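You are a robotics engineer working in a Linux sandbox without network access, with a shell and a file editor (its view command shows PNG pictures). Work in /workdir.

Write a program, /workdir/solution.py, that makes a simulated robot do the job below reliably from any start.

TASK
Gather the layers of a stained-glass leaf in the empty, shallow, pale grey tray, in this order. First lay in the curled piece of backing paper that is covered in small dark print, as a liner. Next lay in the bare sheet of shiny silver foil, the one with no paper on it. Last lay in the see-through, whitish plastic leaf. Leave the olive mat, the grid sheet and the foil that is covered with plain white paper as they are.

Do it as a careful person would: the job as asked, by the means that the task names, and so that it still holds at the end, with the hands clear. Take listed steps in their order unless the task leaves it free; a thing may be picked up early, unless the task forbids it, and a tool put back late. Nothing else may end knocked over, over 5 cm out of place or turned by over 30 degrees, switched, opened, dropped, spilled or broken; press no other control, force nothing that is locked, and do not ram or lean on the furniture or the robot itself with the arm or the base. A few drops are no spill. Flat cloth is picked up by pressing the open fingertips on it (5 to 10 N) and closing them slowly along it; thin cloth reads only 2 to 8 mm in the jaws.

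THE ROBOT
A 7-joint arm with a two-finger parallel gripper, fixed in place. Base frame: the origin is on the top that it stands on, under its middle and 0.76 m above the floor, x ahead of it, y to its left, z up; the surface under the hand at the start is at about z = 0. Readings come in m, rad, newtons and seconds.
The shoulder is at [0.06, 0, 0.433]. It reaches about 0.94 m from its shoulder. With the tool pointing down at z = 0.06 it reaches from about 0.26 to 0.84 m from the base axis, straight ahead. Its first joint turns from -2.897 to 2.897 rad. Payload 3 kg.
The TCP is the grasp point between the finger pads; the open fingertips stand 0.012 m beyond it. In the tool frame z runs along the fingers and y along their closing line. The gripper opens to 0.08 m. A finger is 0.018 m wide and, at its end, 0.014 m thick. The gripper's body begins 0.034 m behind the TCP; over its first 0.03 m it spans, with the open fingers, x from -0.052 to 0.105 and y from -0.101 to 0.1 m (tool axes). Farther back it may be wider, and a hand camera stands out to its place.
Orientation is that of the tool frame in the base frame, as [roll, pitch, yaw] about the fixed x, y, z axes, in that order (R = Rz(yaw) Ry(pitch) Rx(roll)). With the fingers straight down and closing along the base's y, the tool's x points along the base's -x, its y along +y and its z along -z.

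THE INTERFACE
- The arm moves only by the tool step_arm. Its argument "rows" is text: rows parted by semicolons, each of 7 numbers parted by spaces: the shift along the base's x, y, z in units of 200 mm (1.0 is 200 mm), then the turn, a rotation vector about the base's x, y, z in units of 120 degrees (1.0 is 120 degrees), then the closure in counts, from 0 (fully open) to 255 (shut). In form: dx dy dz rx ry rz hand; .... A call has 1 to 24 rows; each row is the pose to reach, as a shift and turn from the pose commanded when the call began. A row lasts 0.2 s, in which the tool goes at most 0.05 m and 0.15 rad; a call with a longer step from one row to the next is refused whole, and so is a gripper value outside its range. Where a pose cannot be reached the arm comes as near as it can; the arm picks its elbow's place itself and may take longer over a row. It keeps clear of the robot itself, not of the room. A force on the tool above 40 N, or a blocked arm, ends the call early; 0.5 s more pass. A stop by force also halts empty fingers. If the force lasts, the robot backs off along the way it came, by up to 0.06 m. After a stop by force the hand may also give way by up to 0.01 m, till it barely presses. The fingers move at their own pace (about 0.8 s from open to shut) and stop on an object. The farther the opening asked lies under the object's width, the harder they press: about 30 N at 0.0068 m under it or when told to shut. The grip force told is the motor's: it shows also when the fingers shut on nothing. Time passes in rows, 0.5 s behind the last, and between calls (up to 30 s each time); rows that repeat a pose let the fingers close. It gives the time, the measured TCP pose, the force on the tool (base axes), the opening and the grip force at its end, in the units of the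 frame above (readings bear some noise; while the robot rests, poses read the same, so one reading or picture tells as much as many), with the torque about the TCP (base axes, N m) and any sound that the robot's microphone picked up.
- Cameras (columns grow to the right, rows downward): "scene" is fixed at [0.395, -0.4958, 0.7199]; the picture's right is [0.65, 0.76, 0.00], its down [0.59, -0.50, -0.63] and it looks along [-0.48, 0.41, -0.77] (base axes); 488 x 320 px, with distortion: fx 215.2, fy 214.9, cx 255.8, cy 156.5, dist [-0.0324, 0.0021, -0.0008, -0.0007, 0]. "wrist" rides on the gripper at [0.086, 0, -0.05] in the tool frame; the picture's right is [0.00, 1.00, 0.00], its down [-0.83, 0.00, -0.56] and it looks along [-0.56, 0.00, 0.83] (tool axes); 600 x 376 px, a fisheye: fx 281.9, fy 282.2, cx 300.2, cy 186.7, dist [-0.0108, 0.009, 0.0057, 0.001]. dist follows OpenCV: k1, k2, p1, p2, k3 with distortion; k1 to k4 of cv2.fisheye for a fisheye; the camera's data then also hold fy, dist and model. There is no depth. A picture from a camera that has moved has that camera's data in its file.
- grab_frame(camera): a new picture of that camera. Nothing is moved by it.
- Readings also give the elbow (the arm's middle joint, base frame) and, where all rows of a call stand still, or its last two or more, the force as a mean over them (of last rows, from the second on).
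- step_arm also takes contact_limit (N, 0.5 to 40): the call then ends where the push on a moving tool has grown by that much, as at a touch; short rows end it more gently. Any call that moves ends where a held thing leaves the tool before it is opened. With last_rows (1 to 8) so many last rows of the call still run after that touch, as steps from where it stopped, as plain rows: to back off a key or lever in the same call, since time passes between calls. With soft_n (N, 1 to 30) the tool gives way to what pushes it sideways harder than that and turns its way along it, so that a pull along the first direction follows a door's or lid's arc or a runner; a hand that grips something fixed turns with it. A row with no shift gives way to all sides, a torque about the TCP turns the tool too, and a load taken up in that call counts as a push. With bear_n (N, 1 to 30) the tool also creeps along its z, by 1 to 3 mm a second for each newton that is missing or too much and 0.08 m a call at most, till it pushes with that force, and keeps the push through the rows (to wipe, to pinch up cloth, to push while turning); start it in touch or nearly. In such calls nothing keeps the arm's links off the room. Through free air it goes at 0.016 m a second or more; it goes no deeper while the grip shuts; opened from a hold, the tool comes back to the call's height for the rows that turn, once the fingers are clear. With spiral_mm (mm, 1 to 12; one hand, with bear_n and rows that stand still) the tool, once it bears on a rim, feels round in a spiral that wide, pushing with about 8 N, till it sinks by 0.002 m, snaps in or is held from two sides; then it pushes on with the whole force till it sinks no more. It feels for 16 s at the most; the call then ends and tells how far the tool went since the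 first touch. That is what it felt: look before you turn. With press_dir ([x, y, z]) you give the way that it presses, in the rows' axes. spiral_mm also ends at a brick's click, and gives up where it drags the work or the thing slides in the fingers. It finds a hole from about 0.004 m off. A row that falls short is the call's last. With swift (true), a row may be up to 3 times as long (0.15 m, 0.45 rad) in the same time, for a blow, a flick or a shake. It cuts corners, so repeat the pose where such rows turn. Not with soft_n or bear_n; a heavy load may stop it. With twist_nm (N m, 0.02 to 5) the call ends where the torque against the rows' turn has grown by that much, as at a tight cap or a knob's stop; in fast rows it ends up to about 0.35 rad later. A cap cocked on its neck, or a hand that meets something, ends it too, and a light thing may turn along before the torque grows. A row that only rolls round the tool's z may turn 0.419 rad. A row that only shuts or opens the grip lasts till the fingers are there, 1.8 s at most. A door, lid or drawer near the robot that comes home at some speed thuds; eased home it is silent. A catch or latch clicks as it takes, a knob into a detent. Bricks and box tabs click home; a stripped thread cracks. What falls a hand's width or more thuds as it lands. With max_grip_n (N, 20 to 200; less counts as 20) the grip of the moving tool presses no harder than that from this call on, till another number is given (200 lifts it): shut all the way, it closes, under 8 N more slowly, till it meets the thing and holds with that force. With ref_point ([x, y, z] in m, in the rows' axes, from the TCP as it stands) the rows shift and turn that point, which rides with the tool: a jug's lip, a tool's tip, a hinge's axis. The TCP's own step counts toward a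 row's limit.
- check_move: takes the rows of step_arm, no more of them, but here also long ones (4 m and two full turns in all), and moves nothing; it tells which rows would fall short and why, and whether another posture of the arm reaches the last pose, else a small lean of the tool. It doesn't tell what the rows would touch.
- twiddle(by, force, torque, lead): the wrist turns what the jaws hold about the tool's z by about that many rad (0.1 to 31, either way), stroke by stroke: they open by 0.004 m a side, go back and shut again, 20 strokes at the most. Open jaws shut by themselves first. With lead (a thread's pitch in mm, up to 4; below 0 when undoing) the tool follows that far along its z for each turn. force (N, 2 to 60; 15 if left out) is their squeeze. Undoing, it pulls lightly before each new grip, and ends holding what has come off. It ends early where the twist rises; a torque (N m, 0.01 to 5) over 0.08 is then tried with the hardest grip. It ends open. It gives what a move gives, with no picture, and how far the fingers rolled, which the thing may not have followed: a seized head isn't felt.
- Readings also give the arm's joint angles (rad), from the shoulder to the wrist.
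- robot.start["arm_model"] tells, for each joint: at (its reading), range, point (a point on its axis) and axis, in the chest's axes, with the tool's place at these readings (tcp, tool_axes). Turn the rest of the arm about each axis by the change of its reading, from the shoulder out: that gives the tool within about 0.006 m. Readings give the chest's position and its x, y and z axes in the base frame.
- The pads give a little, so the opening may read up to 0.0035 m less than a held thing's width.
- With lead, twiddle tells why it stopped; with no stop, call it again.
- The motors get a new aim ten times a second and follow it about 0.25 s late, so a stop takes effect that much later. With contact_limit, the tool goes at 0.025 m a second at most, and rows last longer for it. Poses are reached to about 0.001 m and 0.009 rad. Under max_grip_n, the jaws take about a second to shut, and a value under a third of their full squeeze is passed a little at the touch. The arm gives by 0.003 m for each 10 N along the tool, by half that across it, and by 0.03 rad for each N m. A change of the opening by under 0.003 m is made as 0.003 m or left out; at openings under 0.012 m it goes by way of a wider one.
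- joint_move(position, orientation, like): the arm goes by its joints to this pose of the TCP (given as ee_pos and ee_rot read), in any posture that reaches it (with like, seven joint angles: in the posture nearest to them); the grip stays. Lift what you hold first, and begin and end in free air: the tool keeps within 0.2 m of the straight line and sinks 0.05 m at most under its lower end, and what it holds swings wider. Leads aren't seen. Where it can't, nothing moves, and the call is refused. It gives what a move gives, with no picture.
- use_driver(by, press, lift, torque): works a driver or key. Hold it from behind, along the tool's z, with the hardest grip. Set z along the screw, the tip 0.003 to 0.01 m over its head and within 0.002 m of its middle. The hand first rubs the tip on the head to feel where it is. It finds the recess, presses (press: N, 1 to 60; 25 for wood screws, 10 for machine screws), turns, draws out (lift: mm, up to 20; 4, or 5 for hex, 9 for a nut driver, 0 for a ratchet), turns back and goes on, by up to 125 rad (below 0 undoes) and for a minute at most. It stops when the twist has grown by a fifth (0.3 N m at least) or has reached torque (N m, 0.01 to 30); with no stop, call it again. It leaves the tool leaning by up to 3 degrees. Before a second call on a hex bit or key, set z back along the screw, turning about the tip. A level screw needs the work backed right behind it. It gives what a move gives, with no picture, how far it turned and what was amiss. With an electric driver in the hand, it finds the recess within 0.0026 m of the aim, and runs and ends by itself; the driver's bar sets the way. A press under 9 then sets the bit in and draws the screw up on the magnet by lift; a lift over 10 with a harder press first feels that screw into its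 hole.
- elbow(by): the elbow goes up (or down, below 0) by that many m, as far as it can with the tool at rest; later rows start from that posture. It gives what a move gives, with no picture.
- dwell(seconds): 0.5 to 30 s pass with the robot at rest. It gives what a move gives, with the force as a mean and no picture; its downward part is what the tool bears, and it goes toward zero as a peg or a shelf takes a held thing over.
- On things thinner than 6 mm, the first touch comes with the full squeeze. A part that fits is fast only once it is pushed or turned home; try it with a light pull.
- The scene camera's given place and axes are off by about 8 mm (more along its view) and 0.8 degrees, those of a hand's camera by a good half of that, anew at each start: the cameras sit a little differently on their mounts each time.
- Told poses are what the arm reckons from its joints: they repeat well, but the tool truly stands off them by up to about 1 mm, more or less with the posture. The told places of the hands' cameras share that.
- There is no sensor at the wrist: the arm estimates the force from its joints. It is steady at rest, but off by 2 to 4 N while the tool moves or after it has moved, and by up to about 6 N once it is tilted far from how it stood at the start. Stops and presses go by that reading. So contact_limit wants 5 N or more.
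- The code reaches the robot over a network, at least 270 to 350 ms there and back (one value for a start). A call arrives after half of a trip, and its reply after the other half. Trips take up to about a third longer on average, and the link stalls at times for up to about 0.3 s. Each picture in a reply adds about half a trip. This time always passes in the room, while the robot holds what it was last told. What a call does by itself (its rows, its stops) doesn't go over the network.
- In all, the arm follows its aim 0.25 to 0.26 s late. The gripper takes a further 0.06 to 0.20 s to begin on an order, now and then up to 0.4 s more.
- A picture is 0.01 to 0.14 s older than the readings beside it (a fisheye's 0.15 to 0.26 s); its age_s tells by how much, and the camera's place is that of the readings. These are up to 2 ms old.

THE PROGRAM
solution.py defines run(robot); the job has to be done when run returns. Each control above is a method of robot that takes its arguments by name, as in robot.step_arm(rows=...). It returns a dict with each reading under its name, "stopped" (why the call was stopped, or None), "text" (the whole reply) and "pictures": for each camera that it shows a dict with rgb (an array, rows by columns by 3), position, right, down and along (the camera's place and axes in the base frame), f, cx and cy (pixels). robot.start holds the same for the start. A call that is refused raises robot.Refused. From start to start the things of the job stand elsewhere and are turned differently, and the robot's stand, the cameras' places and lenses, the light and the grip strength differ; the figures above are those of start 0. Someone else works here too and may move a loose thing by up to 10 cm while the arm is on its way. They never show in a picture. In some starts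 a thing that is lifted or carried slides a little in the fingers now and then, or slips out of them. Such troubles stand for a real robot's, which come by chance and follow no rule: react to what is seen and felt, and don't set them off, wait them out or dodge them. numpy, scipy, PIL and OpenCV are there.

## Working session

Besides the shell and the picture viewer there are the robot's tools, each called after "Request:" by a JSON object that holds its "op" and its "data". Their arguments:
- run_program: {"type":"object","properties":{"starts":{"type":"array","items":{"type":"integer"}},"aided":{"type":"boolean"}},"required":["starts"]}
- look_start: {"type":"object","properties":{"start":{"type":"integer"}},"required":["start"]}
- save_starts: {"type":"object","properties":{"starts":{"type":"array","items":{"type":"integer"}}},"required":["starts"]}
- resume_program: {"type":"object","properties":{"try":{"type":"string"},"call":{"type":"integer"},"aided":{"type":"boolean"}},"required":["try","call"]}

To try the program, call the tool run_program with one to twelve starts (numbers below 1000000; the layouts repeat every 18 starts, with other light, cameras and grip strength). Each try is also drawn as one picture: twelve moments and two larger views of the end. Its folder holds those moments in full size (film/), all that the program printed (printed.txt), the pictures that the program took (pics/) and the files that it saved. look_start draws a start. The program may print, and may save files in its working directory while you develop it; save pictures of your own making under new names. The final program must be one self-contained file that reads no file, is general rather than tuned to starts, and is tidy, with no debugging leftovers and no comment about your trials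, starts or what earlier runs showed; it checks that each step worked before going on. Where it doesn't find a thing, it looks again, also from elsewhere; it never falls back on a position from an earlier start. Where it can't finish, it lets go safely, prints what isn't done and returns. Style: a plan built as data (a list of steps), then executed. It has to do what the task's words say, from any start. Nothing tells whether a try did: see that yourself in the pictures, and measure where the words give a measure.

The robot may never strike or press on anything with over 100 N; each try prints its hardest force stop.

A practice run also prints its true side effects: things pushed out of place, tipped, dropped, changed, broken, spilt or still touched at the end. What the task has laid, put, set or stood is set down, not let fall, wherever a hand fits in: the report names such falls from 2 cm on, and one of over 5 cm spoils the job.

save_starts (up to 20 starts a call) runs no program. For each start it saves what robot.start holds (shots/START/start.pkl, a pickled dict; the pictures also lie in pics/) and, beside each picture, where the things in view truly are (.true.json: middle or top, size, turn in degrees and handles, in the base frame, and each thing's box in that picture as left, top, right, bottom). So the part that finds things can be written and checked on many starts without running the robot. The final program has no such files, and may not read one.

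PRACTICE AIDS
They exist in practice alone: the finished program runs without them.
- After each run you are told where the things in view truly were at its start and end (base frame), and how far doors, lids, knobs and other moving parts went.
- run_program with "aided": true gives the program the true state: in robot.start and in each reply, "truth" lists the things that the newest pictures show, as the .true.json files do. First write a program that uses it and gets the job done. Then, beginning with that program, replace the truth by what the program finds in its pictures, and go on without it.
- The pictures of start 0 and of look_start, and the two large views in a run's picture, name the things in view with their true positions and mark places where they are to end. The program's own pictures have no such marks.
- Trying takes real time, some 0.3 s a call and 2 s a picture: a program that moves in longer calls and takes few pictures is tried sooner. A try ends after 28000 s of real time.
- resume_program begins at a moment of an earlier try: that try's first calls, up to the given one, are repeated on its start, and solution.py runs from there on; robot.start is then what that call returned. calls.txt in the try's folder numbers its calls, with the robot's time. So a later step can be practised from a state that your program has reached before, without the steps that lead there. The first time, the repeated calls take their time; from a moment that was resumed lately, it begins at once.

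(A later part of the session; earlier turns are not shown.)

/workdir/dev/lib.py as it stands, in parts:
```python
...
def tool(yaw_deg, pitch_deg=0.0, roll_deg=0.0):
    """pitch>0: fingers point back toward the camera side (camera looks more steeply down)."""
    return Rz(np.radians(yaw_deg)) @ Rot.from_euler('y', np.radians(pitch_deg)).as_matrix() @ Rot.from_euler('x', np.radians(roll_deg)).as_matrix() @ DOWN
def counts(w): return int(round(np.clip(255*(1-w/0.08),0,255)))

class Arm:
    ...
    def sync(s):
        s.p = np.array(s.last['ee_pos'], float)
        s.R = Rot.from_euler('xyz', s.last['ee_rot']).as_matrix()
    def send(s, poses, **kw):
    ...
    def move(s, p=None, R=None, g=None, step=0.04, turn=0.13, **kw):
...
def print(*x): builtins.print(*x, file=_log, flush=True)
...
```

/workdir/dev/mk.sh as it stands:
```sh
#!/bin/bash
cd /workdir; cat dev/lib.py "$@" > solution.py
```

```bash
cd /workdir; cut -c1-600 runs/013_start20/log.txt; grep -E "^(--|above|down|bear|rest|close|open|up)" runs/013_start23/log.txt
```

```text
-- pos
above    t7.5 cz18.0 z17.7 roll-1 F[0. 0. 0.] T[0. 0. 0.] w58.0 g0.2 
down     t8.8 cz15.0 z15.5 roll-1 F[-0.2  0.2 -0.6] T[ 0.01 -0.05  0.04] w58.0 g0.1 
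down     t9.8 cz14.0 z14.4 roll-1 F[ 0.   0.  -0.9] T[ 0.06 -0.01  0.02] w58.0 g0.0 
down     t10.8 cz13.0 z13.2 roll-1 F[ 0.3 -0.3 -1.2] T[0.12 0.02 0.03] w58.0 g0.0 
down     t11.8 cz12.0 z12.4 roll-1 F[ 0.2  0.  -1. ] T[ 0.15 -0.04  0.05] w58.0 g0.1 
down     t12.8 cz11.0 z12.3 roll-1 F[-0.3  0.7  3. ] T[ 0.08 -0.13  0.05] w58.0 g0.1 
down     t13.8 cz10.0 z12.3 roll-1 F[-0.8  0.4  4.8] T[0.06 0.05 0.06] w58.0 g0.1 
rest     t15.0 cz10.0 z12.3 roll-1 F[-1.1  0.4  5. ] T[0.06 0.04 0.05] w58.0 g0.2 
close    t16.4 cz10.0 z12.1 roll-1 F[-0.3  0.   6.5] T[0.21 0.11 0.07] w52.9 g0.0 
close    t17.5 cz12.3 z12.3 roll-1 F[ 0.2 -1.   0.8] T[ 0.38 -0.03  0.01] w47.9 g0.1 stopped in row 1: the force on the tool passed its limit at 40 N (the readings a
close    t19.0 cz12.3 z12.3 roll-1 F[ 0.1 -1.   0.2] T[ 0.38 -0.01  0.01] w42.8 g0.1 
close    t20.4 cz12.3 z12.3 roll-1 F[ 0.3 -0.7 -0.4] T[ 0.31 -0.03  0.02] w37.8 g0.0 
close    t21.8 cz12.3 z12.3 roll-1 F[ 0.7 -0.8 -0.7] T[ 0.31  0.08 -0.02] w32.8 g0.1 
close    t23.2 cz12.3 z12.3 roll-1 F[ 1.  -0.9 -0.8] T[ 0.32  0.1  -0.01] w28.1 g0.0 
clock: 23.2
ee_pos: [0.4505, -0.0401, 0.0123]
ee_rot: [-3.141, 0.0, -1.571]
wrist_force: [0.4, -1.4, -0.3]
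mean force: [0.26, -1.3, -0.18]
ft_torque: [0.08, -0.01, -0.03]
gripper_width: 0.0281
gripper_force: 0.0
joint angles: [-0.099, 0.744, 0.065, 2.522, 0.344, -0.131, -1.963]
elbow: [0.3339, -0.022, 0.61]
joints allow a turn about the tool's z of: [4.887, -3.142]
chest position: [-0.0, -0.0, 0.433]
chest axes: [[1.0, 0.0, 0.0], [0.0, 1.0, 0.0], [0.0, 0.0, 1.0]]
stops so far: 1, the hardest at 40 N
open     t24.7 cz12.3 z12.3 roll-1 F[ 0.9 -0.9 -0.9] T[0.31 0.09 0.  ] w37.8 g0.1 
open     t26.1 cz12.3 z12.3 roll-1 F[ 0.8 -0.9 -0.9] T[0.3  0.07 0.  ] w47.9 g0.1 
open     t27.5 cz12.3 z12.3 roll-1 F[ 0.9 -0.9 -0.9] T[ 0.31  0.09 -0.01] w58.0 g0.0 
open     t28.9 cz12.3 z12.3 roll-1 F[ 1.1 -0.9 -0.6] T[ 0.3   0.12 -0.02] w68.0 g0.0 
up       t30.0 cz22.3 z22.1 roll-1 F[ 0.8 -1.1 -0.8] T[ 0.3   0.11 -0.17] w68.0 g0.0 
-- pos1
above    t32.9 cz18.0 z18.1 roll+2 F[0. 0. 0.] T[0. 0. 0.] w58.0 g0.0 
down     t34.5 cz10.0 z12.3 roll-1 F[-0.2  1.5  6.6] T[ 0.06  0.17 -0.01] w58.0 g0.1 
rest     t35.8 cz10.0 z12.3 roll-1 F[-0.1  1.7  5.6] T[ 0.07 -0.02  0.02] w58.0 g0.0 
close    t37.2 cz10.0 z12.3 roll+0 F[0.1 1.2 6.6] T[ 0.08  0.12 -0.05] w52.9 g0.0 
close    t38.6 cz10.0 z12.3 roll+0 F[-0.1  0.3  6.7] T[-0.02  0.18  0.03] w47.5 g0.1 
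close    t40.1 cz10.0 z12.0 roll+0 F[0.4 0.2 6.9] T[-0.05  0.01  0.03] w42.5 g0.0 
close    t41.3 cz12.0 z12.0 roll+0 F[-0.3  1.4  6.2] T[-0.18  0.04 -0.01] w38.5 g0.1 stopped in row 1: the force on the tool passed its limit at 40 N (the readings a
close    t42.8 cz12.0 z12.0 roll+0 F[-0.1  0.9 -0.2] T[-0.1  -0.11 -0.01] w33.5 g0.1 
close    t44.2 cz12.0 z12.0 roll+0 F[ 0.   0.8 -0.3] T[-0.1  -0.1   0.02] w28.4 g0.0 
clock: 44.2
ee_pos: [0.4511, -0.0404, 0.012]
ee_rot: [-3.142, 0.0, -1.569]
wrist_force: [-0.5, 0.2, 1.0]
mean force: [-0.57, 0.2, 1.05]
ft_torque: [-0.13, -0.07, 0.01]
gripper_width: 0.0284
gripper_force: 0.0
joint angles: [-0.099, 0.742, 0.059, 2.522, 0.323, -0.129, -1.946]
elbow: [0.333, -0.0219, 0.61]
joints allow a turn about the tool's z of: [4.887, -3.142]
chest position: [-0.0, -0.0, 0.433]
chest axes: [[1.0, 0.0, 0.0], [0.0, 1.0, 0.0], [0.0, 0.0, 1.0]]
stops so far: 2, the hardest at 40 N
open     t45.6 cz12.0 z12.0 roll+0 F[ 1.4  0.1 -1.5] T[-0.03 -0.05  0.06] w38.5 g0.1 
open     t47.0 cz12.0 z12.0 roll+0 F[ 1.2 -0.4 -1.2] T[ 0.   -0.02  0.06] w48.2 g0.1 
open     t48.4 cz12.0 z12.0 roll+0 F[ 1.4  0.1 -1.3] T[-0.03 -0.01  0.05] w58.3 g0.1 
open     t49.9 cz12.0 z12.0 roll+0 F[ 1.4  0.  -1.2] T[ 0.01 -0.02  0.03] w68.4 g0.0 
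up       t50.9 cz22.0 z21.9 roll+0 F[ 0.4 -0.1 -2.6] T[-0.03 -0.14 -0.05] w68.4 g0.0 
-- bear
above    t53.9 cz18.0 z18.2 roll+2 F[0. 0. 0.] T[0. 0. 0.] w58.3 g0.0 
down     t55.0 cz14.5 z14.5 roll+0 F[0.9 0.7 0. ] T[-0.05  0.14  0.09] w58.3 g0.1 
bear     t57.4 cz12.2 z12.2 roll+0 F[0.5 0.9 8.3] T[0.1  0.12 0.03] w58.3 g0.2 
clock: 57.4
ee_pos: [0.451, -0.0399, 0.0122]
ee_rot: [-3.142, 0.0, -1.569]
wrist_force: [-0.1, 0.4, 8.5]
mean force: [-0.29, 0.06, 7.61]
ft_torque: [0.07, 0.09, 0.07]
gripper_width: 0.0583
gripper_force: 0.2
joint angles: [-0.099, 0.742, 0.058, 2.524, 0.304, -0.129, -1.93]
elbow: [0.3329, -0.0221, 0.61]
joints allow a turn about the tool's z of: [4.887, -3.142]
chest position: [-0.0, -0.0, 0.433]
chest axes: [[1.0, 0.0, 0.0001], [0.0, 1.0, 0.0], [-0.0001, 0.0, 1.0]]
stops so far: 2, the hardest at 40 N
rest     t58.8 cz12.2 z12.2 roll+0 F[0.7 1.1 8.4] T[0.09 0.15 0.  ] w58.3 g0.1 
close    t60.1 cz12.2 z12.2 roll+0 F[0.6 0.9 8.9] T[ 0.08  0.07 -0.05] w53.3 g0.0 
close    t61.4 cz12.2 z12.2 roll+0 F[-0.1 -0.2  0.7] T[ 0.03 -0.06 -0.01] w48.2 g0.0 stopped in row 1: the force on the tool passed its limit at 40 N (the readings a
close    t62.8 cz12.2 z12.2 roll+0 F[ 0.5 -0.2 -0.4] T[ 0.05 -0.01 -0.01] w43.2 g0.0 
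close    t64.3 cz12.2 z12.2 roll+0 F[ 0.3 -0.3 -0.2] T[ 0.07 -0.04 -0.01] w38.2 g0.0 
close    t65.7 cz12.2 z12.2 roll+0 F[ 0.4 -0.6 -0.2] T[ 0.06 -0.05 -0.01] w33.1 g0.0 
close    t67.1 cz12.2 z12.2 roll+0 F[ 0.5 -0.3 -0.3] T[ 0.04 -0.06  0.01] w28.1 g0.0 
clock: 67.1
ee_pos: [0.4507, -0.0403, 0.0122]
ee_rot: [-3.142, 0.0, -1.569]
wrist_force: [-0.1, -0.8, -0.1]
mean force: [-0.21, -0.96, -0.13]
ft_torque: [0.01, -0.09, 0.05]
gripper_width: 0.0281
gripper_force: 0.0
joint angles: [-0.099, 0.742, 0.058, 2.525, 0.302, -0.129, -1.93]
elbow: [0.3329, -0.023, 0.6098]
joints allow a turn about the tool's z of: [4.887, -3.142]
chest position: [-0.0, -0.0, 0.433]
chest axes: [[1.0, 0.0, 0.0], [0.0, 1.0, 0.0], [0.0, 0.0, 1.0]]
stops so far: 3, the hardest at 40 N
open     t68.7 cz12.2 z12.2 roll+0 F[ 0.7 -1.3  0.1] T[ 0.11 -0.05 -0.02] w38.2 g0.1 
open     t70.2 cz12.2 z12.2 roll+0 F[-0.7 -0.9  0.6] T[ 0.07 -0.13 -0.06] w48.2 g0.2 
open     t71.6 cz12.2 z12.2 roll+0 F[-0.2 -0.1  0.7] T[ 0.03 -0.04 -0.03] w58.3 g0.0 
open     t73.0 cz12.2 z12.2 roll+0 F[0.5 0.8 0.3] T[-0.08  0.06  0.02] w68.0 g0.1 
up       t74.0 cz22.2 z21.6 roll+0 F[1.  0.2 0.4] T[-0.09  0.07 -0.02] w68.0 g0.1 
-- bearclose
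above    t77.0 cz18.0 z18.5 roll+2 F[0. 0. 0.] T[0. 0. 0.] w58.3 g0.1 
down     t78.2 cz14.5 z15.2 roll+0 F[0.5 0.2 0.2] T[-0.07  0.1  -0.02] w58.3 g0.0 
bear     t79.5 cz12.4 z12.4 roll+0 F[0.2 0.1 0.9] T[-0.03  0.2  -0.14] w58.3 g0.1 stopped in row 3: the force on the tool passed its limit at 40 N (the readings a
clock: 79.5
ee_pos: [0.4497, -0.04, 0.0124]
ee_rot: [-3.142, 0.0, -1.569]
wrist_force: [0.2, 0.1, 0.6]
mean force: [0.16, 0.46, 1.97]
ft_torque: [-0.12, 0.01, -0.03]
gripper_width: 0.0583
gripper_force: 0.1
joint angles: [-0.101, 0.742, 0.054, 2.529, 0.284, -0.133, -1.915]
elbow: [0.333, -0.0229, 0.6111]
joints allow a turn about the tool's z of: [4.887, -3.142]
chest position: [-0.0, -0.0, 0.433]
chest axes: [[1.0, 0.0, 0.0], [0.0, 1.0, 0.0], [0.0, 0.0, 1.0]]
stops so far: 4, the hardest at 40 N
stopped in row 3: the force on the tool passed its limit at 40 N (the readings are from after the stop); the commanded pose is now the measured one
rest     t80.8 cz12.4 z12.4 roll+0 F[0.4 0.  1. ] T[-0.03  0.21 -0.14] w58.3 g0.0 
close    t82.2 cz12.4 z12.4 roll+0 F[-1.3  0.   7.5] T[ 0.04  0.01 -0.13] w53.3 g0.1 
close    t83.7 cz12.4 z12.4 roll-0 F[ 0.9 -0.8  8.6] T[ 0.02  0.34 -0.09] w48.2 g0.2 
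close    t84.8 cz12.1 z12.1 roll+2 F[-8.2  0.4 10.1] T[-0.02 -0.11 -0.11] w43.9 g0.0 stopped in row 1: the force on the tool passed its limit at 40 N (the readings a
close    t86.2 cz12.3 z12.3 roll-0 F[-1.4 -1.6 12.9] T[0.02 0.31 0.04] w37.4 g0.1 
close    t87.6 cz12.3 z12.3 roll-0 F[-3.8  0.  11.7] T[-0.04  0.23 -0.03] w32.4 g0.0 
close    t89.2 cz12.3 z12.3 roll-0 F[-2.2  0.5  9.4] T[-0.07  0.22 -0.03] w27.4 g0.1 
clock: 89.2
ee_pos: [0.4518, -0.0401, 0.0123]
ee_rot: [3.142, 0.0, -1.567]
wrist_force: [-2.2, 0.5, 9.1]
mean force: [-2.17, 0.54, 9.4]
ft_torque: [-0.16, 0.03, 0.08]
gripper_width: 0.0274
gripper_force: 0.1
joint angles: [-0.098, 0.742, 0.052, 2.524, 0.279, -0.127, -1.913]
elbow: [0.333, -0.023, 0.6101]
joints allow a turn about the tool's z of: [4.887, -3.142]
chest position: [-0.0001, -0.0, 0.433]
chest axes: [[1.0, 0.0, 0.0001], [0.0, 1.0, 0.0], [-0.0001, 0.0, 1.0]]
stops so far: 5, the hardest at 40 N
open     t90.2 cz12.4 z12.4 roll+2 F[-1.3 -0.5 -0.7] T[ 0.02  0.12 -0.07] w38.5 g0.1 stopped in row 1: the force on the tool passed its limit at 40 N (the readings a
open     t91.4 cz12.3 z12.3 roll+2 F[ 0.  -0.7 -0.2] T[ 0.11  0.24 -0.01] w48.2 g0.1 stopped in row 1: the force on the tool passed its limit at 40 N (the readings a
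open     t92.5 cz12.4 z12.4 roll-0 F[ 0.2 -0.5  0.6] T[ 0.07  0.16 -0.05] w58.3 g0.0 stopped in row 1: the force on the tool passed its limit at 40 N (the readings a
open     t94.2 cz12.1 z12.1 roll-0 F[ 1.6 -1.8 10.3] T[-0.07  0.62  0.02] w68.4 g0.2 
up       t95.2 cz22.1 z18.8 roll+2 F[ 1.2 -1.   1.4] T[ 0.02  0.29 -0.05] w68.4 g0.0 
-- pos
above    t7.6 cz18.0 z18.1 roll+4 F[0. 0. 0.] T[0. 0. 0.] w58.0 g0.0 
down     t8.8 cz15.0 z15.3 roll+2 F[ 0.6  0.2 -0.4] T[-0.02 -0.01 -0.03] w58.0 g0.0 
down     t9.9 cz14.0 z14.3 roll+2 F[ 0.3  0.  -0.4] T[ 0.02 -0.02  0.01] w58.0 g0.1 
down     t11.0 cz13.0 z13.3 roll+2 F[-0.2 -0.3 -0.6] T[ 0.08 -0.12  0.02] w58.0 g0.1 
down     t12.1 cz12.0 z12.7 roll+2 F[ 0.  -0.5 -0.1] T[ 0.07 -0.14  0.  ] w58.0 g0.2 
down     t13.2 cz11.0 z12.6 roll+1 F[-0.8 -0.3  2.6] T[ 0.07 -0.11  0.02] w58.0 g0.1 
down     t14.3 cz10.0 z12.6 roll+1 F[-2.  -0.2  5.7] T[ 0.05 -0.18  0.01] w58.0 g0.0 
rest     t15.5 cz10.0 z12.6 roll+1 F[-1.9 -0.3  5.6] T[ 0.05 -0.17  0.01] w58.0 g0.0 
close    t17.0 cz10.0 z12.5 roll+1 F[ 0.1 -0.5  4.7] T[ 0.03 -0.04  0.03] w52.8 g0.1 
close    t18.5 cz10.0 z12.5 roll-0 F[-1.2  0.2  4.5] T[ 0.2  -0.21  0.06] w47.7 g0.1 
close    t20.0 cz10.0 z12.5 roll-2 F[ 0.  -0.4  5.9] T[ 0.18  0.03 -0.02] w42.6 g0.0 
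close    t21.2 cz12.5 z12.5 roll-2 F[ 0.3 -1.3  0.4] T[0.18 0.02 0.02] w37.8 g0.8 stopped in row 1: the force on the tool passed its limit at 40 N (the readings a
close    t22.7 cz12.5 z12.5 roll-2 F[-0.3 -0.8 -1.4] T[ 0.35 -0.02  0.09] w32.9 g0.1 
close    t24.3 cz12.5 z12.5 roll-2 F[-0.2 -0.8 -1.4] T[ 0.36 -0.03  0.08] w27.9 g0.0 
open     t26.2 cz12.5 z12.5 roll-2 F[-0.2 -0.7 -1.4] T[ 0.35 -0.03  0.08] w37.8 g0.1 
open     t27.7 cz12.5 z12.5 roll-2 F[-0.3 -0.9 -1.5] T[ 0.34 -0.04  0.09] w47.9 g0.1 
open     t29.1 cz12.5 z12.5 roll-2 F[-0.3 -0.9 -1.4] T[ 0.35 -0.03  0.1 ] w57.8 g0.0 
open     t30.6 cz12.5 z12.5 roll-2 F[-0.3 -0.8 -1.4] T[ 0.38 -0.03  0.09] w67.8 g0.0 
up       t31.7 cz22.5 z22.4 roll-2 F[-0.2  0.3 -2.3] T[ 0.05 -0.07  0.12] w67.8 g0.1 
-- pos1
above    t34.8 cz18.0 z17.9 roll-0 F[0. 0. 0.] T[0. 0. 0.] w57.8 g0.1 
down     t36.7 cz12.6 z12.6 roll-0 F[0.8 0.5 0.6] T[-0.2   0.24  0.03] w57.8 g0.2 stopped in row 4: the force on the tool passed its limit at 40 N (the readings a
rest     t38.0 cz12.6 z12.6 roll-2 F[0.8 0.5 0.5] T[-0.2   0.23  0.03] w57.8 g0.1 
close    t39.5 cz12.6 z12.6 roll-2 F[0.8 0.5 0.5] T[-0.2   0.24  0.03] w52.8 g0.0 
close    t41.0 cz12.6 z12.6 roll-2 F[0.8 0.5 0.4] T[-0.21  0.24  0.03] w47.9 g0.0 
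close    t42.5 cz12.6 z12.6 roll-2 F[0.7 0.5 0.4] T[-0.21  0.24  0.03] w42.8 g0.0 
close    t44.0 cz12.6 z12.6 roll-2 F[0.8 0.5 0.5] T[-0.21  0.25  0.03] w37.8 g0.0 
close    t45.4 cz12.6 z12.6 roll-2 F[1.1 0.6 0.4] T[-0.2   0.28 -0.03] w32.9 g0.0 
close    t46.9 cz12.6 z12.6 roll-2 F[1.  0.7 0.3] T[-0.21  0.28 -0.04] w27.7 g0.1 
open     t48.6 cz12.6 z12.6 roll-2 F[1.  0.7 0.3] T[-0.22  0.28 -0.04] w37.8 g0.1 
open     t50.0 cz12.6 z12.6 roll-2 F[1.  0.7 0.4] T[-0.23  0.29 -0.02] w47.9 g0.1 
open     t51.5 cz12.6 z12.6 roll-2 F[1.1 0.6 0.3] T[-0.23  0.3  -0.02] w57.8 g0.0 
open     t53.0 cz12.6 z12.6 roll-2 F[1.1 0.6 0.3] T[-0.22  0.3  -0.02] w67.8 g0.0 
up       t54.0 cz22.6 z21.8 roll-2 F[ 0.1  0.7 -0.3] T[-0.26  0.19 -0.1 ] w67.8 g0.0 
-- bear
above    t57.1 cz18.0 z18.3 roll-0 F[0. 0. 0.] T[0. 0. 0.] w57.8 g0.2 
down     t58.4 cz14.5 z14.9 roll-2 F[-1.   0.   0.6] T[ 0.02 -0.18 -0.09] w57.8 g0.0 
bear     t60.9 cz12.7 z12.7 roll-0 F[-3.4  0.2  9.1] T[ 0.04  0.02 -0.08] w57.8 g0.1 
rest     t62.1 cz12.7 z12.7 roll-0 F[-3.8  0.3  9.3] T[ 0.03 -0.03 -0.08] w57.8 g0.1 
close    t63.6 cz12.7 z12.5 roll-2 F[0.  1.7 7.7] T[ 0.07  0.13 -0.02] w52.6 g0.2 
close    t65.1 cz12.7 z12.5 roll-0 F[-1.4  1.3  9.2] T[ 0.   -0.25 -0.09] w47.7 g0.1 
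close    t66.3 cz12.5 z12.5 roll-0 F[-1.7  0.9  2.1] T[-0.01 -0.19 -0.06] w45.2 g0.0 stopped in row 1: the force on the tool passed its limit at 40 N (the readings a
close    t67.8 cz12.5 z12.5 roll-0 F[-0.4  0.5  0.6] T[-0.01 -0.12 -0.05] w37.6 g0.1 
close    t69.3 cz12.5 z12.5 roll-2 F[-0.4  0.6  0.5] T[ 0.01 -0.13 -0.06] w32.7 g0.1 
close    t70.9 cz12.5 z12.5 roll-2 F[-0.4  0.5  0.4] T[ 0.01 -0.16 -0.05] w27.6 g0.1 
open     t72.3 cz12.5 z12.5 roll-2 F[-0.3  0.5  0.3] T[ 0.01 -0.13 -0.03] w37.6 g0.1 
open     t73.8 cz12.5 z12.5 roll-2 F[-0.4  0.5  0.3] T[ 0.01 -0.14 -0.01] w47.7 g0.1 
open     t75.2 cz12.5 z12.5 roll-2 F[-0.2  0.4  0.2] T[ 0.01 -0.13 -0.03] w57.6 g0.1 
open     t76.9 cz12.5 z12.5 roll-2 F[-0.4  0.5  0.2] T[ 0.   -0.12 -0.03] w67.6 g0.0 
up       t78.0 cz22.5 z22.6 roll-2 F[-0.9  0.5  0.1] T[-0.08 -0.15  0.06] w67.6 g0.1 
-- bearclose
above    t81.2 cz18.0 z18.2 roll-0 F[0. 0. 0.] T[0. 0. 0.] w57.6 g0.1 
down     t82.5 cz14.5 z14.4 roll-2 F[-0.2 -0.3  0. ] T[ 0.11 -0.2  -0.13] w57.6 g0.0 
bear     t85.0 cz12.5 z12.5 roll-0 F[-0.5 -0.1  4.8] T[ 0.15 -0.3  -0.03] w57.6 g0.1 
rest     t86.2 cz12.5 z12.5 roll-2 F[ 0.6 -0.9  4.8] T[ 0.16  0.11 -0.09] w57.6 g0.0 
close    t87.3 cz12.6 z12.6 roll+2 F[-0.6  0.1 -1.9] T[ 0.07 -0.09 -0.21] w56.6 g0.1 stopped in row 1: the force on the tool passed its limit at 40 N (the readings a
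close    t88.8 cz12.5 z12.5 roll-2 F[0.2 0.1 7.1] T[ 0.02  0.33 -0.18] w47.5 g0.1 
close    t90.0 cz12.6 z12.6 roll-0 F[ 1.3  0.3 -2.4] T[ 0.03  0.08 -0.11] w43.5 g0.1 stopped in row 1: the force on the tool passed its limit at 40 N (the readings a
close    t91.5 cz12.5 z12.5 roll-2 F[1.8 1.6 5.5] T[ 0.08  0.18 -0.22] w38.4 g0.0 
close    t93.0 cz12.5 z12.5 roll-2 F[1.  0.8 6.3] T[ 0.1   0.14 -0.13] w33.3 g0.0 
close    t94.5 cz12.5 z12.5 roll-2 F[1.6 0.9 6.3] T[ 0.02  0.17 -0.1 ] w28.1 g0.1 
open     t96.0 cz12.6 z12.6 roll-2 F[3.2 0.  8.2] T[-0.12  0.22 -0.04] w37.2 g0.0 
open     t97.4 cz12.6 z12.6 roll-2 F[5.8 1.1 5.2] T[-0.15  0.24 -0.05] w47.1 g0.1 
open     t98.9 cz12.7 z12.7 roll-0 F[-0.4  1.9 10. ] T[ 0.06  0.09 -0.22] w57.8 g0.0 
open     t100.2 cz12.7 z12.7 roll-0 F[-0.2 -0.2 -2.4] T[ 0.14  0.   -0.12] w67.6 g0.1 stopped in row 1: the force on the tool passed its limit at 40 N (the readings a
up       t101.9 cz22.7 z22.3 roll-0 F[-0.2 -0.1 -2.8] T[ 0.07 -0.03 -0.21] w67.6 g0.1 
```

```bash
cd /workdir; cat > dev/e10.py <<'E'
def L(a, tag):
    r = a.last; R = Rot.from_euler('xyz', r['ee_rot']).as_matrix()
    print(f"{tag:8s} t{r['clock']:.1f} cz{a.p[2]*1e3:.1f} z{r['ee_pos'][2]*1e3:.1f} roll{R[2,1]*1e3:+.0f} pit{R[2,0]*1e3:+.0f} F{np.round(np.array(r['wrist_force'])-a.F0,1)} T{np.round(np.array(r['ft_torque'])-a.t0,2)} w{r['gripper_width']*1e3:.1f} g{r['gripper_force']}", (r['stopped'] or '')[:17])
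def run(robot):
    a = Arm(robot)
    a.move([a.p[0],a.p[1],0.27]); a.move([0.45,-0.02,0.15], tool(90))
    xy=[0.45,-0.04]
    for pitch,roll in ((0,0.7),(1,0),(1,0.7),(2,0),(2,0.7),(4,0.7),(-2,0.7),(8,0)):
        print('--',pitch,roll)
        a.move([*xy,0.02], tool(90,pitch,roll), counts(0.058), step=0.02)
        a.F0=np.array(a.last['wrist_force']); a.t0=np.array(a.last['ft_torque'])
        z=0.0092+0.009*abs(np.sin(np.radians(pitch)))
        a.move([*xy,z+0.005]); a.move([*xy,z], step=0.001); L(a,'down')
        for w0,w1 in ((0.058,0.028),(0.028,0.058)):
            if a.last['stopped']: a.move([*xy,z], step=0.001); L(a,'again')
            a.send([(a.p,a.R,counts(w)) for w in np.linspace(w0,w1,7)[1:]]); L(a,'slide')
        a.move(a.p+[0,0,0.01]); a.sync()
E
dev/mk.sh dev/e10.py
```

```text
(no output)
```

Request:
{"op": "run_program", "data": {"starts": [20,23,27], "aided": true}}

```text
start 20: the program ran to its end; ended at 93 s after 57 calls; force stops 9, the hardest at 40 N; side effects: none; picture: runs/014_start20/film.png
truly, at the start (base frame, m): printed backing paper middle [0.298, 0.165, 0.004], its own corners [[0.289, 0.118, 0.01], [0.357, 0.119, 0.001], [0.356, 0.213, 0.0], [0.287, 0.212, 0.01]], 77% lying open; marker tray middle [0.224, 0.564, 0.011], turned -170.0 degrees; flat foil piece middle [0.58, 0.1, 0.0], its own corners [[0.514, 0.045, 0.0], [0.653, 0.055, 0.0], [0.646, 0.155, 0.0], [0.507, 0.145, 0.0]], 100% lying open; uncolored acetate leaf middle [0.135, 0.402, 0.0], its own corners [[0.101, 0.393, 0.0], [0.145, 0.367, 0.0], [0.164, 0.41, 0.0], [0.127, 0.436, 0.0]], 100% lying open; alcohol spray bottle trigger middle [0.469, 0.59, 0.18], turned to -0.0 degrees (shut 0.0, open 20.0); lid middle [0.39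, 0.59, 0.066], turned 0.0 degrees; bone folder middle [0.263, 0.39, 0.003], turned 8.0 degrees; bead jar middle [0.39, 0.59, 0.034], turned 0.0 degrees; fine tip cap middle [0.419, 0.385, 0.007], turned 176.0 degrees; fine tip cap middle [0.397, 0.35, 0.008], turned 28.0 degrees; fine tip cap middle [0.437, 0.386, 0.007], turned 9.0 degrees; alcohol spray bottle middle [0.5, 0.59, 0.112], turned 0.0 degrees; marker middle [0.413, 0.308, 0.008], turned 176.0 degrees; marker middle [0.384, 0.274, 0.008], turned 5.0 degrees; pen pot middle [0.05, 0.585, 0.049], turned 0.0 degrees; marker middle [0.449, 0.31, 0.007], turned 9.0 degrees
truly, at the end (base frame, m): printed backing paper middle [0.298, 0.165, 0.004], its own corners [[0.289, 0.118, 0.01], [0.357, 0.119, 0.001], [0.356, 0.213, 0.0], [0.287, 0.212, 0.01]], 77% lying open; marker tray middle [0.224, 0.564, 0.011], turned -170.0 degrees; flat foil piece middle [0.58, 0.1, 0.0], its own corners [[0.514, 0.045, 0.0], [0.653, 0.055, 0.0], [0.646, 0.155, 0.0], [0.507, 0.145, 0.0]], 100% lying open; uncolored acetate leaf middle [0.135, 0.402, 0.0], its own corners [[0.101, 0.393, 0.0], [0.145, 0.367, 0.0], [0.164, 0.41, 0.0], [0.127, 0.436, 0.0]], 100% lying open; silicone mat middle [0.233, 0.167, 0.001], its own corners [[0.184, 0.074, 0.001], [0.326, 0.118, 0.001], [0.283, 0.26, 0.001], [0.14, 0.216, 0.001]], 100% lying open; ink pad middle [0.73, 0.125, 0.008], turned 0.0 degrees; card with a powdered leaf middle [0.585, 0.275, 0.0], its own corners [[0.635, 0.199, 0.0], [0.64, 0.347, 0.0], [0.535, 0.351, 0.0], [0.53, 0.203, 0.0]], 100% lying open; crinkled foil piece middle [0.186, 0.184, 0.002], its own corners [[0.131, 0.123, 0.0], [0.243, 0.15, 0.004], [0.239, 0.244, 0.004], [0.115, 0.216, 0.001]], 100%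 lying open; grid paper sheet middle [0.198, 0.2, 0.0], its own corners [[-0.018, 0.06, 0.0], [0.414, 0.06, 0.0], [0.414, 0.34, 0.0], [-0.018, 0.34, 0.0]], 100% lying open; white backing paper middle [0.191, 0.195, 0.003], its own corners [[0.13, 0.134, 0.001], [0.221, 0.18, 0.018], [0.257, 0.255, 0.007], [0.11, 0.222, 0.001]], 95% lying open; wood block stamp middle [0.835, 0.09, 0.014], turned 6.0 degrees; felt ink dauber middle [0.83, 0.16, 0.032], turned 0.0 degrees
truly, parts that move: alcohol spray bottle trigger turns from 0 (shut) to 20 (open) degrees: -0 at the start, -0 to -0 on the way, -0 at the end

start 23: the program ran to its end; ended at 101 s after 57 calls; force stops 7, the hardest at 40 N; side effects: none; picture: runs/014_start23/film.png
truly, at the start (base frame, m): printed backing paper middle [0.298, 0.165, 0.004], its own corners [[0.289, 0.118, 0.01], [0.357, 0.119, 0.001], [0.356, 0.213, 0.0], [0.287, 0.212, 0.01]], 77% lying open; marker tray middle [0.219, 0.528, 0.011], turned 170.0 degrees; flat foil piece middle [0.58, 0.1, 0.0], its own corners [[0.514, 0.045, 0.0], [0.653, 0.055, 0.0], [0.646, 0.155, 0.0], [0.507, 0.145, 0.0]], 100% lying open; uncolored acetate leaf middle [0.135, 0.402, 0.0], its own corners [[0.101, 0.393, 0.0], [0.145, 0.367, 0.0], [0.164, 0.41, 0.0], [0.127, 0.436, 0.0]], 100% lying open; alcohol spray bottle trigger middle [0.469, 0.59, 0.18], turned to -0.0 degrees (shut 0.0, open 20.0); fine tip cap middle [0.397, 0.35, 0.008], turned 28.0 degrees; fine tip cap middle [0.419, 0.385, 0.007], turned 176.0 degrees; bone folder middle [0.263, 0.39, 0.003], turned 8.0 degrees; marker middle [0.413, 0.308, 0.008], turned 176.0 degrees; fine tip cap middle [0.437, 0.386, 0.007], turned 9.0 degrees;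 marker middle [0.384, 0.274, 0.008], turned 5.0 degrees; marker middle [0.449, 0.31, 0.007], turned 9.0 degrees; lid middle [0.39, 0.59, 0.066], turned 0.0 degrees; brush tip cap middle [0.41, 0.263, 0.008], turned 176.0 degrees; fine tip cap middle [0.47, 0.338, 0.007], turned -176.0 degrees; brush tip cap middle [0.377, 0.229, 0.008], turned -23.0 degrees
truly, at the end (base frame, m): printed backing paper middle [0.298, 0.165, 0.004], its own corners [[0.289, 0.118, 0.01], [0.357, 0.119, 0.001], [0.356, 0.213, 0.0], [0.287, 0.212, 0.01]], 77% lying open; marker tray middle [0.219, 0.528, 0.011], turned 170.0 degrees; flat foil piece middle [0.58, 0.1, 0.0], its own corners [[0.514, 0.045, 0.0], [0.653, 0.055, 0.0], [0.646, 0.155, 0.0], [0.507, 0.145, 0.0]], 100% lying open; uncolored acetate leaf middle [0.135, 0.402, 0.0], its own corners [[0.101, 0.393, 0.0], [0.145, 0.367, 0.0], [0.164, 0.41, 0.0], [0.127, 0.436, 0.0]], 100% lying open; silicone mat middle [0.233, 0.167, 0.001], its own corners [[0.184, 0.074, 0.001], [0.326, 0.118, 0.001], [0.283, 0.26, 0.001], [0.14, 0.216, 0.001]], 100% lying open; ink pad middle [0.73, 0.125, 0.008], turned 0.0 degrees; card with a powdered leaf middle [0.585, 0.275, 0.0], its own corners [[0.635, 0.199, 0.0], [0.64, 0.347, 0.0], [0.535, 0.351, 0.0], [0.53, 0.203, 0.0]], 100% lying open; crinkled foil piece middle [0.186, 0.184, 0.002], its own corners [[0.131, 0.123, 0.0], [0.243, 0.15, 0.004], [0.239, 0.244, 0.004], [0.115, 0.216, 0.001]], 100% lying open; grid paper sheet middle [0.198, 0.2, 0.0], its own corners [[-0.018, 0.06, 0.0], [0.414, 0.06, 0.0], [0.414, 0.34, 0.0], [-0.018, 0.34, 0.0]], 100% lying open; white backing paper middle [0.191, 0.195, 0.003], its own corners [[0.13, 0.134, 0.001], [0.221, 0.18, 0.018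], [0.257, 0.255, 0.007], [0.11, 0.222, 0.001]], 95% lying open; wood block stamp middle [0.835, 0.09, 0.014], turned 6.0 degrees; felt ink dauber middle [0.83, 0.16, 0.032], turned 0.0 degrees
truly, parts that move: alcohol spray bottle trigger turns from 0 (shut) to 20 (open) degrees: -0 at the start, -0 to -0 on the way, -0 at the end

start 27: the program ran to its end; ended at 96 s after 56 calls; force stops 8, the hardest at 40 N; side effects: none; picture: runs/014_start27/film.png
truly, at the start (base frame, m): printed backing paper middle [0.298, 0.165, 0.004], its own corners [[0.289, 0.118, 0.01], [0.357, 0.119, 0.001], [0.356, 0.213, 0.0], [0.287, 0.212, 0.01]], 77% lying open; marker tray middle [0.237, 0.525, 0.011], turned 166.0 degrees; flat foil piece middle [0.58, 0.1, 0.0], its own corners [[0.514, 0.045, 0.0], [0.653, 0.055, 0.0], [0.646, 0.155, 0.0], [0.507, 0.145, 0.0]], 100% lying open; uncolored acetate leaf middle [0.135, 0.402, 0.0], its own corners [[0.101, 0.393, 0.0], [0.145, 0.367, 0.0], [0.164, 0.41, 0.0], [0.127, 0.436, 0.0]], 100% lying open; pen pot middle [0.05, 0.585, 0.049], turned 0.0 degrees; glue bottle middle [-0.05, 0.6, 0.088], turned 0.0 degrees; glue stick middle [-0.12, 0.61, 0.049], turned 0.0 degrees; pencil middle [-0.07, 0.4, 0.004], turned 80.0 degrees; eraser middle [-0.12, 0.285, 0.006], turned 15.0 degrees; bone folder middle [0.263, 0.39, 0.003], turned 8.0 degrees; tape dispenser middle [-0.27, 0.595, 0.036], turned 0.0 degrees; embossing folder cover middle [-0.3, 0.422, 0.049], turned to -0.0 degrees (shut 0.0, open 99.0); white backing paper middle [0.191, 0.195, 0.003], its own corners [[0.13, 0.134, 0.001], [0.221, 0.18, 0.018], [0.257, 0.255, 0.007], [0.11, 0.222, 0.001]], 95% lying open; grid paper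 sheet middle [0.198, 0.2, 0.0], its own corners [[-0.018, 0.06, 0.0], [0.414, 0.06, 0.0], [0.414, 0.34, 0.0], [-0.018, 0.34, 0.0]], 100% lying open; lid middle [0.39, 0.59, 0.066], turned 0.0 degrees; crinkled foil piece middle [0.186, 0.184, 0.002], its own corners [[0.131, 0.123, 0.0], [0.243, 0.15, 0.004], [0.239, 0.244, 0.004], [0.115, 0.216, 0.001]], 100% lying open
truly, at the end (base frame, m): flat foil piece middle [0.58, 0.1, 0.0], its own corners [[0.514, 0.045, 0.0], [0.653, 0.055, 0.0], [0.646, 0.155, 0.0], [0.507, 0.145, 0.0]], 100% lying open; silicone mat middle [0.233, 0.167, 0.001], its own corners [[0.184, 0.074, 0.001], [0.326, 0.118, 0.001], [0.283, 0.26, 0.001], [0.14, 0.216, 0.001]], 100% lying open; ink pad middle [0.73, 0.125, 0.008], turned 0.0 degrees; card with a powdered leaf middle [0.585, 0.275, 0.0], its own corners [[0.635, 0.199, 0.0], [0.64, 0.347, 0.0], [0.535, 0.351, 0.0], [0.53, 0.203, 0.0]], 100% lying open; crinkled foil piece middle [0.186, 0.184, 0.002], its own corners [[0.131, 0.123, 0.0], [0.243, 0.15, 0.004], [0.239, 0.244, 0.004], [0.115, 0.216, 0.001]], 100% lying open; grid paper sheet middle [0.198, 0.2, 0.0], its own corners [[-0.018, 0.06, 0.0], [0.414, 0.06, 0.0], [0.414, 0.34, 0.0], [-0.018, 0.34, 0.0]], 100% lying open; white backing paper middle [0.191, 0.195, 0.003], its own corners [[0.13, 0.134, 0.001], [0.221, 0.18, 0.018], [0.257, 0.255, 0.007], [0.11, 0.222, 0.001]], 95% lying open; wood block stamp middle [0.835, 0.09, 0.014], turned 6.0 degrees; felt ink dauber middle [0.83, 0.16, 0.032], turned 0.0 degrees
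truly, parts that move: embossing folder cover turns from 0 (shut) to 99 (open) degrees: -0 at the start, -0 to -0 on the way, -0 at the end
```

```bash
cd /workdir; for k in 20 23 27; do echo ==; cat runs/014_start$k/log.txt | cut -c1-130 | sed 's/ T\[[^]]*\]//'; done
```

```text
==
-- 0 0.7
down     t10.0 cz9.2 z12.2 roll+1 pit+2 F[-3.7  0.4  8.8] w57.6 g0.0 
slide    t11.5 cz12.4 z12.4 roll+4 pit+0 F[-1.  -0.9 -0.7] w42.5 g0.1 stopped in row 3:
again    t13.4 cz9.2 z12.2 roll-1 pit+0 F[ 0.4 -1.3  7.1] w27.4 g0.0 
slide    t16.1 cz9.2 z12.2 roll-1 pit+0 F[-1.5 -0.9  0.7] w57.6 g0.1 
-- 1 0
down     t21.2 cz9.4 z12.5 roll-1 pit+18 F[-2.7  1.  10.2] w57.6 g0.2 
slide    t22.4 cz12.5 z12.5 roll-1 pit+16 F[-0.7 -0.6  0.7] w52.6 g0.1 stopped in row 1:
again    t24.5 cz9.4 z12.2 roll+1 pit+14 F[0.4 0.5 8.6] w27.7 g0.1 
slide    t27.1 cz9.4 z12.3 roll+1 pit+14 F[-0.3  0.4 -0.1] w57.6 g0.1 
-- 1 0.7
down     t32.3 cz9.4 z12.1 roll-1 pit+16 F[-1.4  1.5  8.2] w57.6 g0.0 
slide    t33.4 cz12.2 z12.2 roll+2 pit+17 F[-1.5 -0.8  0.4] w52.6 g0.0 stopped in row 1:
STOP stopped in row 1: the force on the tool passed its limit at 40 N (the readings are from after the stop); the commanded pose i
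again    t34.8 cz12.2 z12.2 roll+2 pit+17 F[-0.9  0.1 -1. ] w27.7 g0.2 stopped in row 1:
slide    t37.0 cz12.2 z12.4 roll-0 pit+17 F[-0.4  0.4 -0.8] w58.3 g0.0 
-- 2 0
down     t41.9 cz9.5 z12.4 roll-0 pit+35 F[-1.3  0.8  8.4] w58.3 g0.1 
slide    t43.2 cz12.4 z12.4 roll+2 pit+31 F[-0.4 -0.6 -0.4] w48.2 g0.0 stopped in row 2:
STOP stopped in row 1: the force on the tool passed its limit at 40 N (the readings are from after the stop); the commanded pose i
again    t44.5 cz12.4 z12.4 roll+2 pit+31 F[ 1.1 -0.8  2. ] w37.1 g0.2 stopped in row 1:
slide    t47.1 cz12.4 z12.5 roll+1 pit+32 F[ 0.8 -0.9  0.7] w58.3 g0.1 
-- 2 0.7
down     t52.1 cz9.5 z12.5 roll+1 pit+33 F[-3.3  0.3  9.3] w57.6 g0.1 
slide    t54.0 cz12.6 z12.6 roll+2 pit+31 F[-0.1 -0.6  0. ] w33.1 g0.3 stopped in row 5:
again    t56.1 cz9.5 z12.6 roll+1 pit+33 F[ 2.2 -3.5  6.7] w28.1 g0.0 
slide    t58.7 cz9.5 z12.6 roll+2 pit+31 F[-0.2  0.9  0.1] w58.3 g0.0 
-- 4 0.7
down     t64.0 cz9.8 z13.0 roll+6 pit+70 F[-3.2 -0.4  8.1] w58.0 g0.1 
slide    t65.6 cz12.8 z12.8 roll+2 pit+68 F[0.7 0.3 1.4] w42.8 g0.1 stopped in row 3:
again    t67.4 cz9.8 z12.8 roll+0 pit+68 F[0.5 0.5 9.1] w27.4 g0.1 
slide    t70.0 cz9.8 z12.8 roll+0 pit+68 F[ 0.8 -0.1  0.8] w58.0 g0.1 
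-- -2 0.7
down     t75.2 cz9.5 z12.5 roll+6 pit-26 F[-3.6  0.6  7.5] w57.6 g0.1 
slide    t77.2 cz12.3 z12.3 roll+2 pit-28 F[-1.   1.4  0.2] w33.1 g0.0 stopped in row 5:
again    t79.0 cz9.5 z12.2 roll+1 pit-24 F[0.2 1.2 7.1] w28.4 g0.3 
slide    t82.2 cz9.5 z12.3 roll+1 pit-24 F[-1.6  0.2  1. ] w58.0 g0.2 
-- 8 0
down     t87.2 cz10.5 z13.4 roll-1 pit+133 F[-2.5 -1.6  8.8] w57.6 g0.1 
slide    t89.6 cz10.5 z13.3 roll+2 pit+133 F[ 0.6 -0.5 10.2] w27.7 g0.1 
slide    t92.3 cz10.5 z13.3 roll+1 pit+129 F[ 0.7 -1.7  0.7] w58.0 g0.1 
==
-- 0 0.7
down     t9.9 cz9.2 z12.5 roll+2 pit+0 F[-3.2  2.6  7.1] w57.4 g0.1 
slide    t12.2 cz12.5 z12.5 roll-6 pit-2 F[-0.4 -0.1 -0.7] w38.2 g0.1 stopped in row 4:
again    t14.2 cz9.2 z12.4 roll-2 pit-0 F[ 0.  -0.2  7.1] w27.9 g0.0 
slide    t16.9 cz9.2 z12.4 roll-1 pit-0 F[ 0.4  0.1 -0.7] w58.1 g0.0 
-- 1 0
down     t22.2 cz9.4 z12.5 roll-1 pit+14 F[-0.6  0.2  8.9] w58.0 g0.1 
slide    t23.5 cz12.6 z12.6 roll-1 pit+14 F[ 0.1 -1.5  0.3] w53.0 g0.1 stopped in row 1:
again    t25.4 cz9.4 z12.5 roll-2 pit+12 F[ 1.  -2.6  8.2] w27.7 g0.1 
slide    t28.1 cz9.4 z12.5 roll-2 pit+12 F[ 0.2 -0.9  0.6] w58.0 g0.1 
-- 1 0.7
down     t33.4 cz9.4 z12.5 roll+1 pit+16 F[-2.9  2.9 10. ] w57.4 g0.1 
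slide    t34.8 cz12.8 z12.8 roll+1 pit+14 F[-0.7  1.6  0.6] w48.1 g0.1 stopped in row 2:
again    t36.7 cz9.4 z12.7 roll-2 pit+16 F[0.5 0.6 8.2] w27.6 g0.1 
slide    t40.4 cz9.4 z12.7 roll-2 pit+14 F[-0.1  0.7  0.5] w58.0 g0.0 
-- 2 0
down     t45.5 cz9.5 z12.9 roll+0 pit+31 F[-3.4 -0.8  9.9] w57.6 g0.0 
slide    t46.8 cz12.9 z12.9 roll-0 pit+37 F[-0.9 -0.3  0.1] w52.6 g0.1 stopped in row 1:
again    t48.8 cz9.5 z12.9 roll-0 pit+35 F[-3.3 -0.6  9.2] w27.4 g0.1 
slide    t51.7 cz9.5 z13.1 roll-1 pit+37 F[-0.4 -1.5 -0.4] w58.5 g0.1 
-- 2 0.7
down     t56.8 cz9.5 z12.8 roll+1 pit+39 F[-3.9 -2.2  9. ] w58.0 g0.2 
slide    t59.3 cz12.9 z12.9 roll+2 pit+39 F[-1.2 -1.3  1. ] w28.1 g0.2 stopped in row 6:
again    t61.0 cz9.5 z12.8 roll-2 pit+37 F[-0.1  0.6  8.4] w27.7 g0.1 
slide    t64.1 cz9.5 z12.9 roll-2 pit+37 F[-0.9 -1.8  1. ] w58.1 g0.1 
-- 4 0.7
down     t69.3 cz9.8 z13.2 roll+6 pit+68 F[-3.4 -1.8  8.3] w57.4 g0.0 
slide    t72.1 cz13.1 z13.1 roll-1 pit+68 F[ 0.2  1.4 -0.9] w33.1 g0.0 stopped in row 5:
again    t74.4 cz9.8 z13.0 roll-2 pit+68 F[ 3.1 -0.5  6.1] w27.6 g0.2 
slide    t77.4 cz9.8 z13.0 roll-0 pit+67 F[ 0.   0.3 -0.9] w58.1 g0.1 
-- -2 0.7
down     t82.8 cz9.5 z12.8 roll+2 pit-28 F[-1.4  1.   7.9] w57.8 g0.0 
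slide    t85.3 cz9.5 z12.8 roll+2 pit-28 F[1.2 2.2 7.6] w28.7 g1.0 
slide    t88.0 cz9.5 z12.7 roll+0 pit-26 F[-0.5  1.6 -0.2] w58.1 g0.0 
-- 8 0
down     t93.4 cz10.5 z13.5 roll+1 pit+138 F[-3.3 -1.  10.1] w57.8 g0.1 
slide    t94.9 cz13.3 z13.3 roll-2 pit+136 F[-0.6 -0.3  2.5] w47.7 g0.8 stopped in row 2:
again    t96.6 cz10.5 z13.5 roll-2 pit+135 F[-0.8  2.5  9.7] w27.7 g0.5 
slide    t99.3 cz10.5 z13.5 roll+1 pit+133 F[-0.2 -0.2  1.7] w57.6 g0.0 
==
-- 0 0.7
down     t11.3 cz9.2 z12.6 roll+3 pit+0 F[-3.1 -0.7  9.5] w57.7 g0.2 
slide    t12.7 cz12.4 z12.4 roll+1 pit+0 F[ 0.8 -0.3 -0.9] w47.6 g0.0 stopped in row 2:
STOP stopped in row 1: the force on the tool passed its limit at 40 N (the readings are from after the stop); the commanded pose i
again    t14.1 cz12.4 z12.4 roll+1 pit+0 F[-0.1 -1.6 -0.3] w27.5 g0.0 stopped in row 1:
slide    t16.3 cz12.4 z12.4 roll+1 pit+0 F[ 0.  -1.5  0.5] w57.4 g0.0 
-- 1 0
down     t21.6 cz9.4 z12.7 roll-1 pit+16 F[-2.  -0.4  8.6] w57.4 g0.2 
slide    t23.1 cz12.7 z12.7 roll-4 pit+12 F[ 0.2 -0.7 -0.6] w43.2 g0.0 stopped in row 3:
STOP stopped in row 1: the force on the tool passed its limit at 40 N (the readings are from after the stop); the commanded pose i
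again    t24.4 cz12.8 z12.8 roll+1 pit+14 F[-1.6 -0.9 -2.3] w28.1 g0.1 stopped in row 1:
slide    t26.6 cz12.8 z12.6 roll+1 pit+14 F[-1.8 -1.1 -2.3] w58.3 g0.1 
-- 1 0.7
down     t31.8 cz9.4 z12.4 roll-1 pit+12 F[-2.5  1.5  6.4] w58.0 g0.0 
slide    t33.7 cz12.7 z12.7 roll+1 pit+17 F[-0.5  0.3 -0.2] w37.7 g0.1 stopped in row 4:
again    t35.6 cz9.4 z12.7 roll+1 pit+17 F[ 0.1 -1.7  6.1] w27.5 g0.0 
slide    t38.4 cz9.4 z12.7 roll+1 pit+17 F[ 0.3  0.3 -1.9] w57.7 g0.0 
-- 2 0
down     t43.3 cz9.5 z12.8 roll-1 pit+33 F[-0.8 -0.9 11.2] w57.7 g0.6 
slide    t46.1 cz12.8 z12.8 roll-1 pit+35 F[1.5 1.1 0.9] w33.3 g0.1 stopped in row 5:
again    t47.9 cz9.5 z12.8 roll-1 pit+35 F[-0.4  0.7 10. ] w28.4 g0.7 
slide    t51.0 cz9.5 z12.9 roll-1 pit+35 F[0.9 1.5 0.7] w58.3 g0.0 
-- 2 0.7
down     t55.9 cz9.5 z12.9 roll+4 pit+33 F[-3.5 -1.6 11.1] w58.0 g0.0 
slide    t57.7 cz13.2 z13.2 roll+0 pit+28 F[ 0.6 -0.4  1. ] w38.3 g0.0 stopped in row 4:
again    t59.6 cz9.5 z12.7 roll-0 pit+26 F[ 0.7 -0.8  9.6] w28.1 g0.0 
slide    t62.3 cz9.5 z12.8 roll-2 pit+26 F[-0.4 -1.1  1.6] w58.3 g0.1 
-- 4 0.7
down     t67.5 cz9.8 z13.1 roll+4 pit+73 F[-5.3 -0.1 10.1] w58.0 g0.0 
slide    t69.8 cz9.8 z13.1 roll+6 pit+73 F[ 0.6 -3.3 10.6] w27.8 g1.0 
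slide    t72.5 cz9.8 z13.0 roll+2 pit+73 F[-2.5 -0.1  1.4] w57.7 g0.0 
-- -2 0.7
down     t77.5 cz9.5 z12.7 roll+4 pit-35 F[-2.9 -1.6  6.9] w57.4 g0.1 
slide    t79.8 cz12.6 z12.6 roll+2 pit-33 F[-1.2 -1.1  1. ] w32.8 g0.0 stopped in row 5:
again    t81.6 cz9.5 z12.7 roll+0 pit-30 F[ 2.8 -3.4  8.5] w27.3 g0.0 
slide    t84.2 cz9.5 z12.7 roll+0 pit-28 F[-1.2  0.8 -0.3] w58.0 g0.0 
-- 8 0
down     t89.5 cz10.5 z13.4 roll-1 pit+131 F[-2.4 -2.4 10.2] w58.0 g0.2 
slide    t91.8 cz10.5 z13.5 roll-1 pit+133 F[-3.1 -1.8 10.5] w28.4 g0.6 
slide    t94.5 cz10.5 z13.5 roll+0 pit+134 F[ 0.2 -0.7  0.8] w58.3 g0.0 
```

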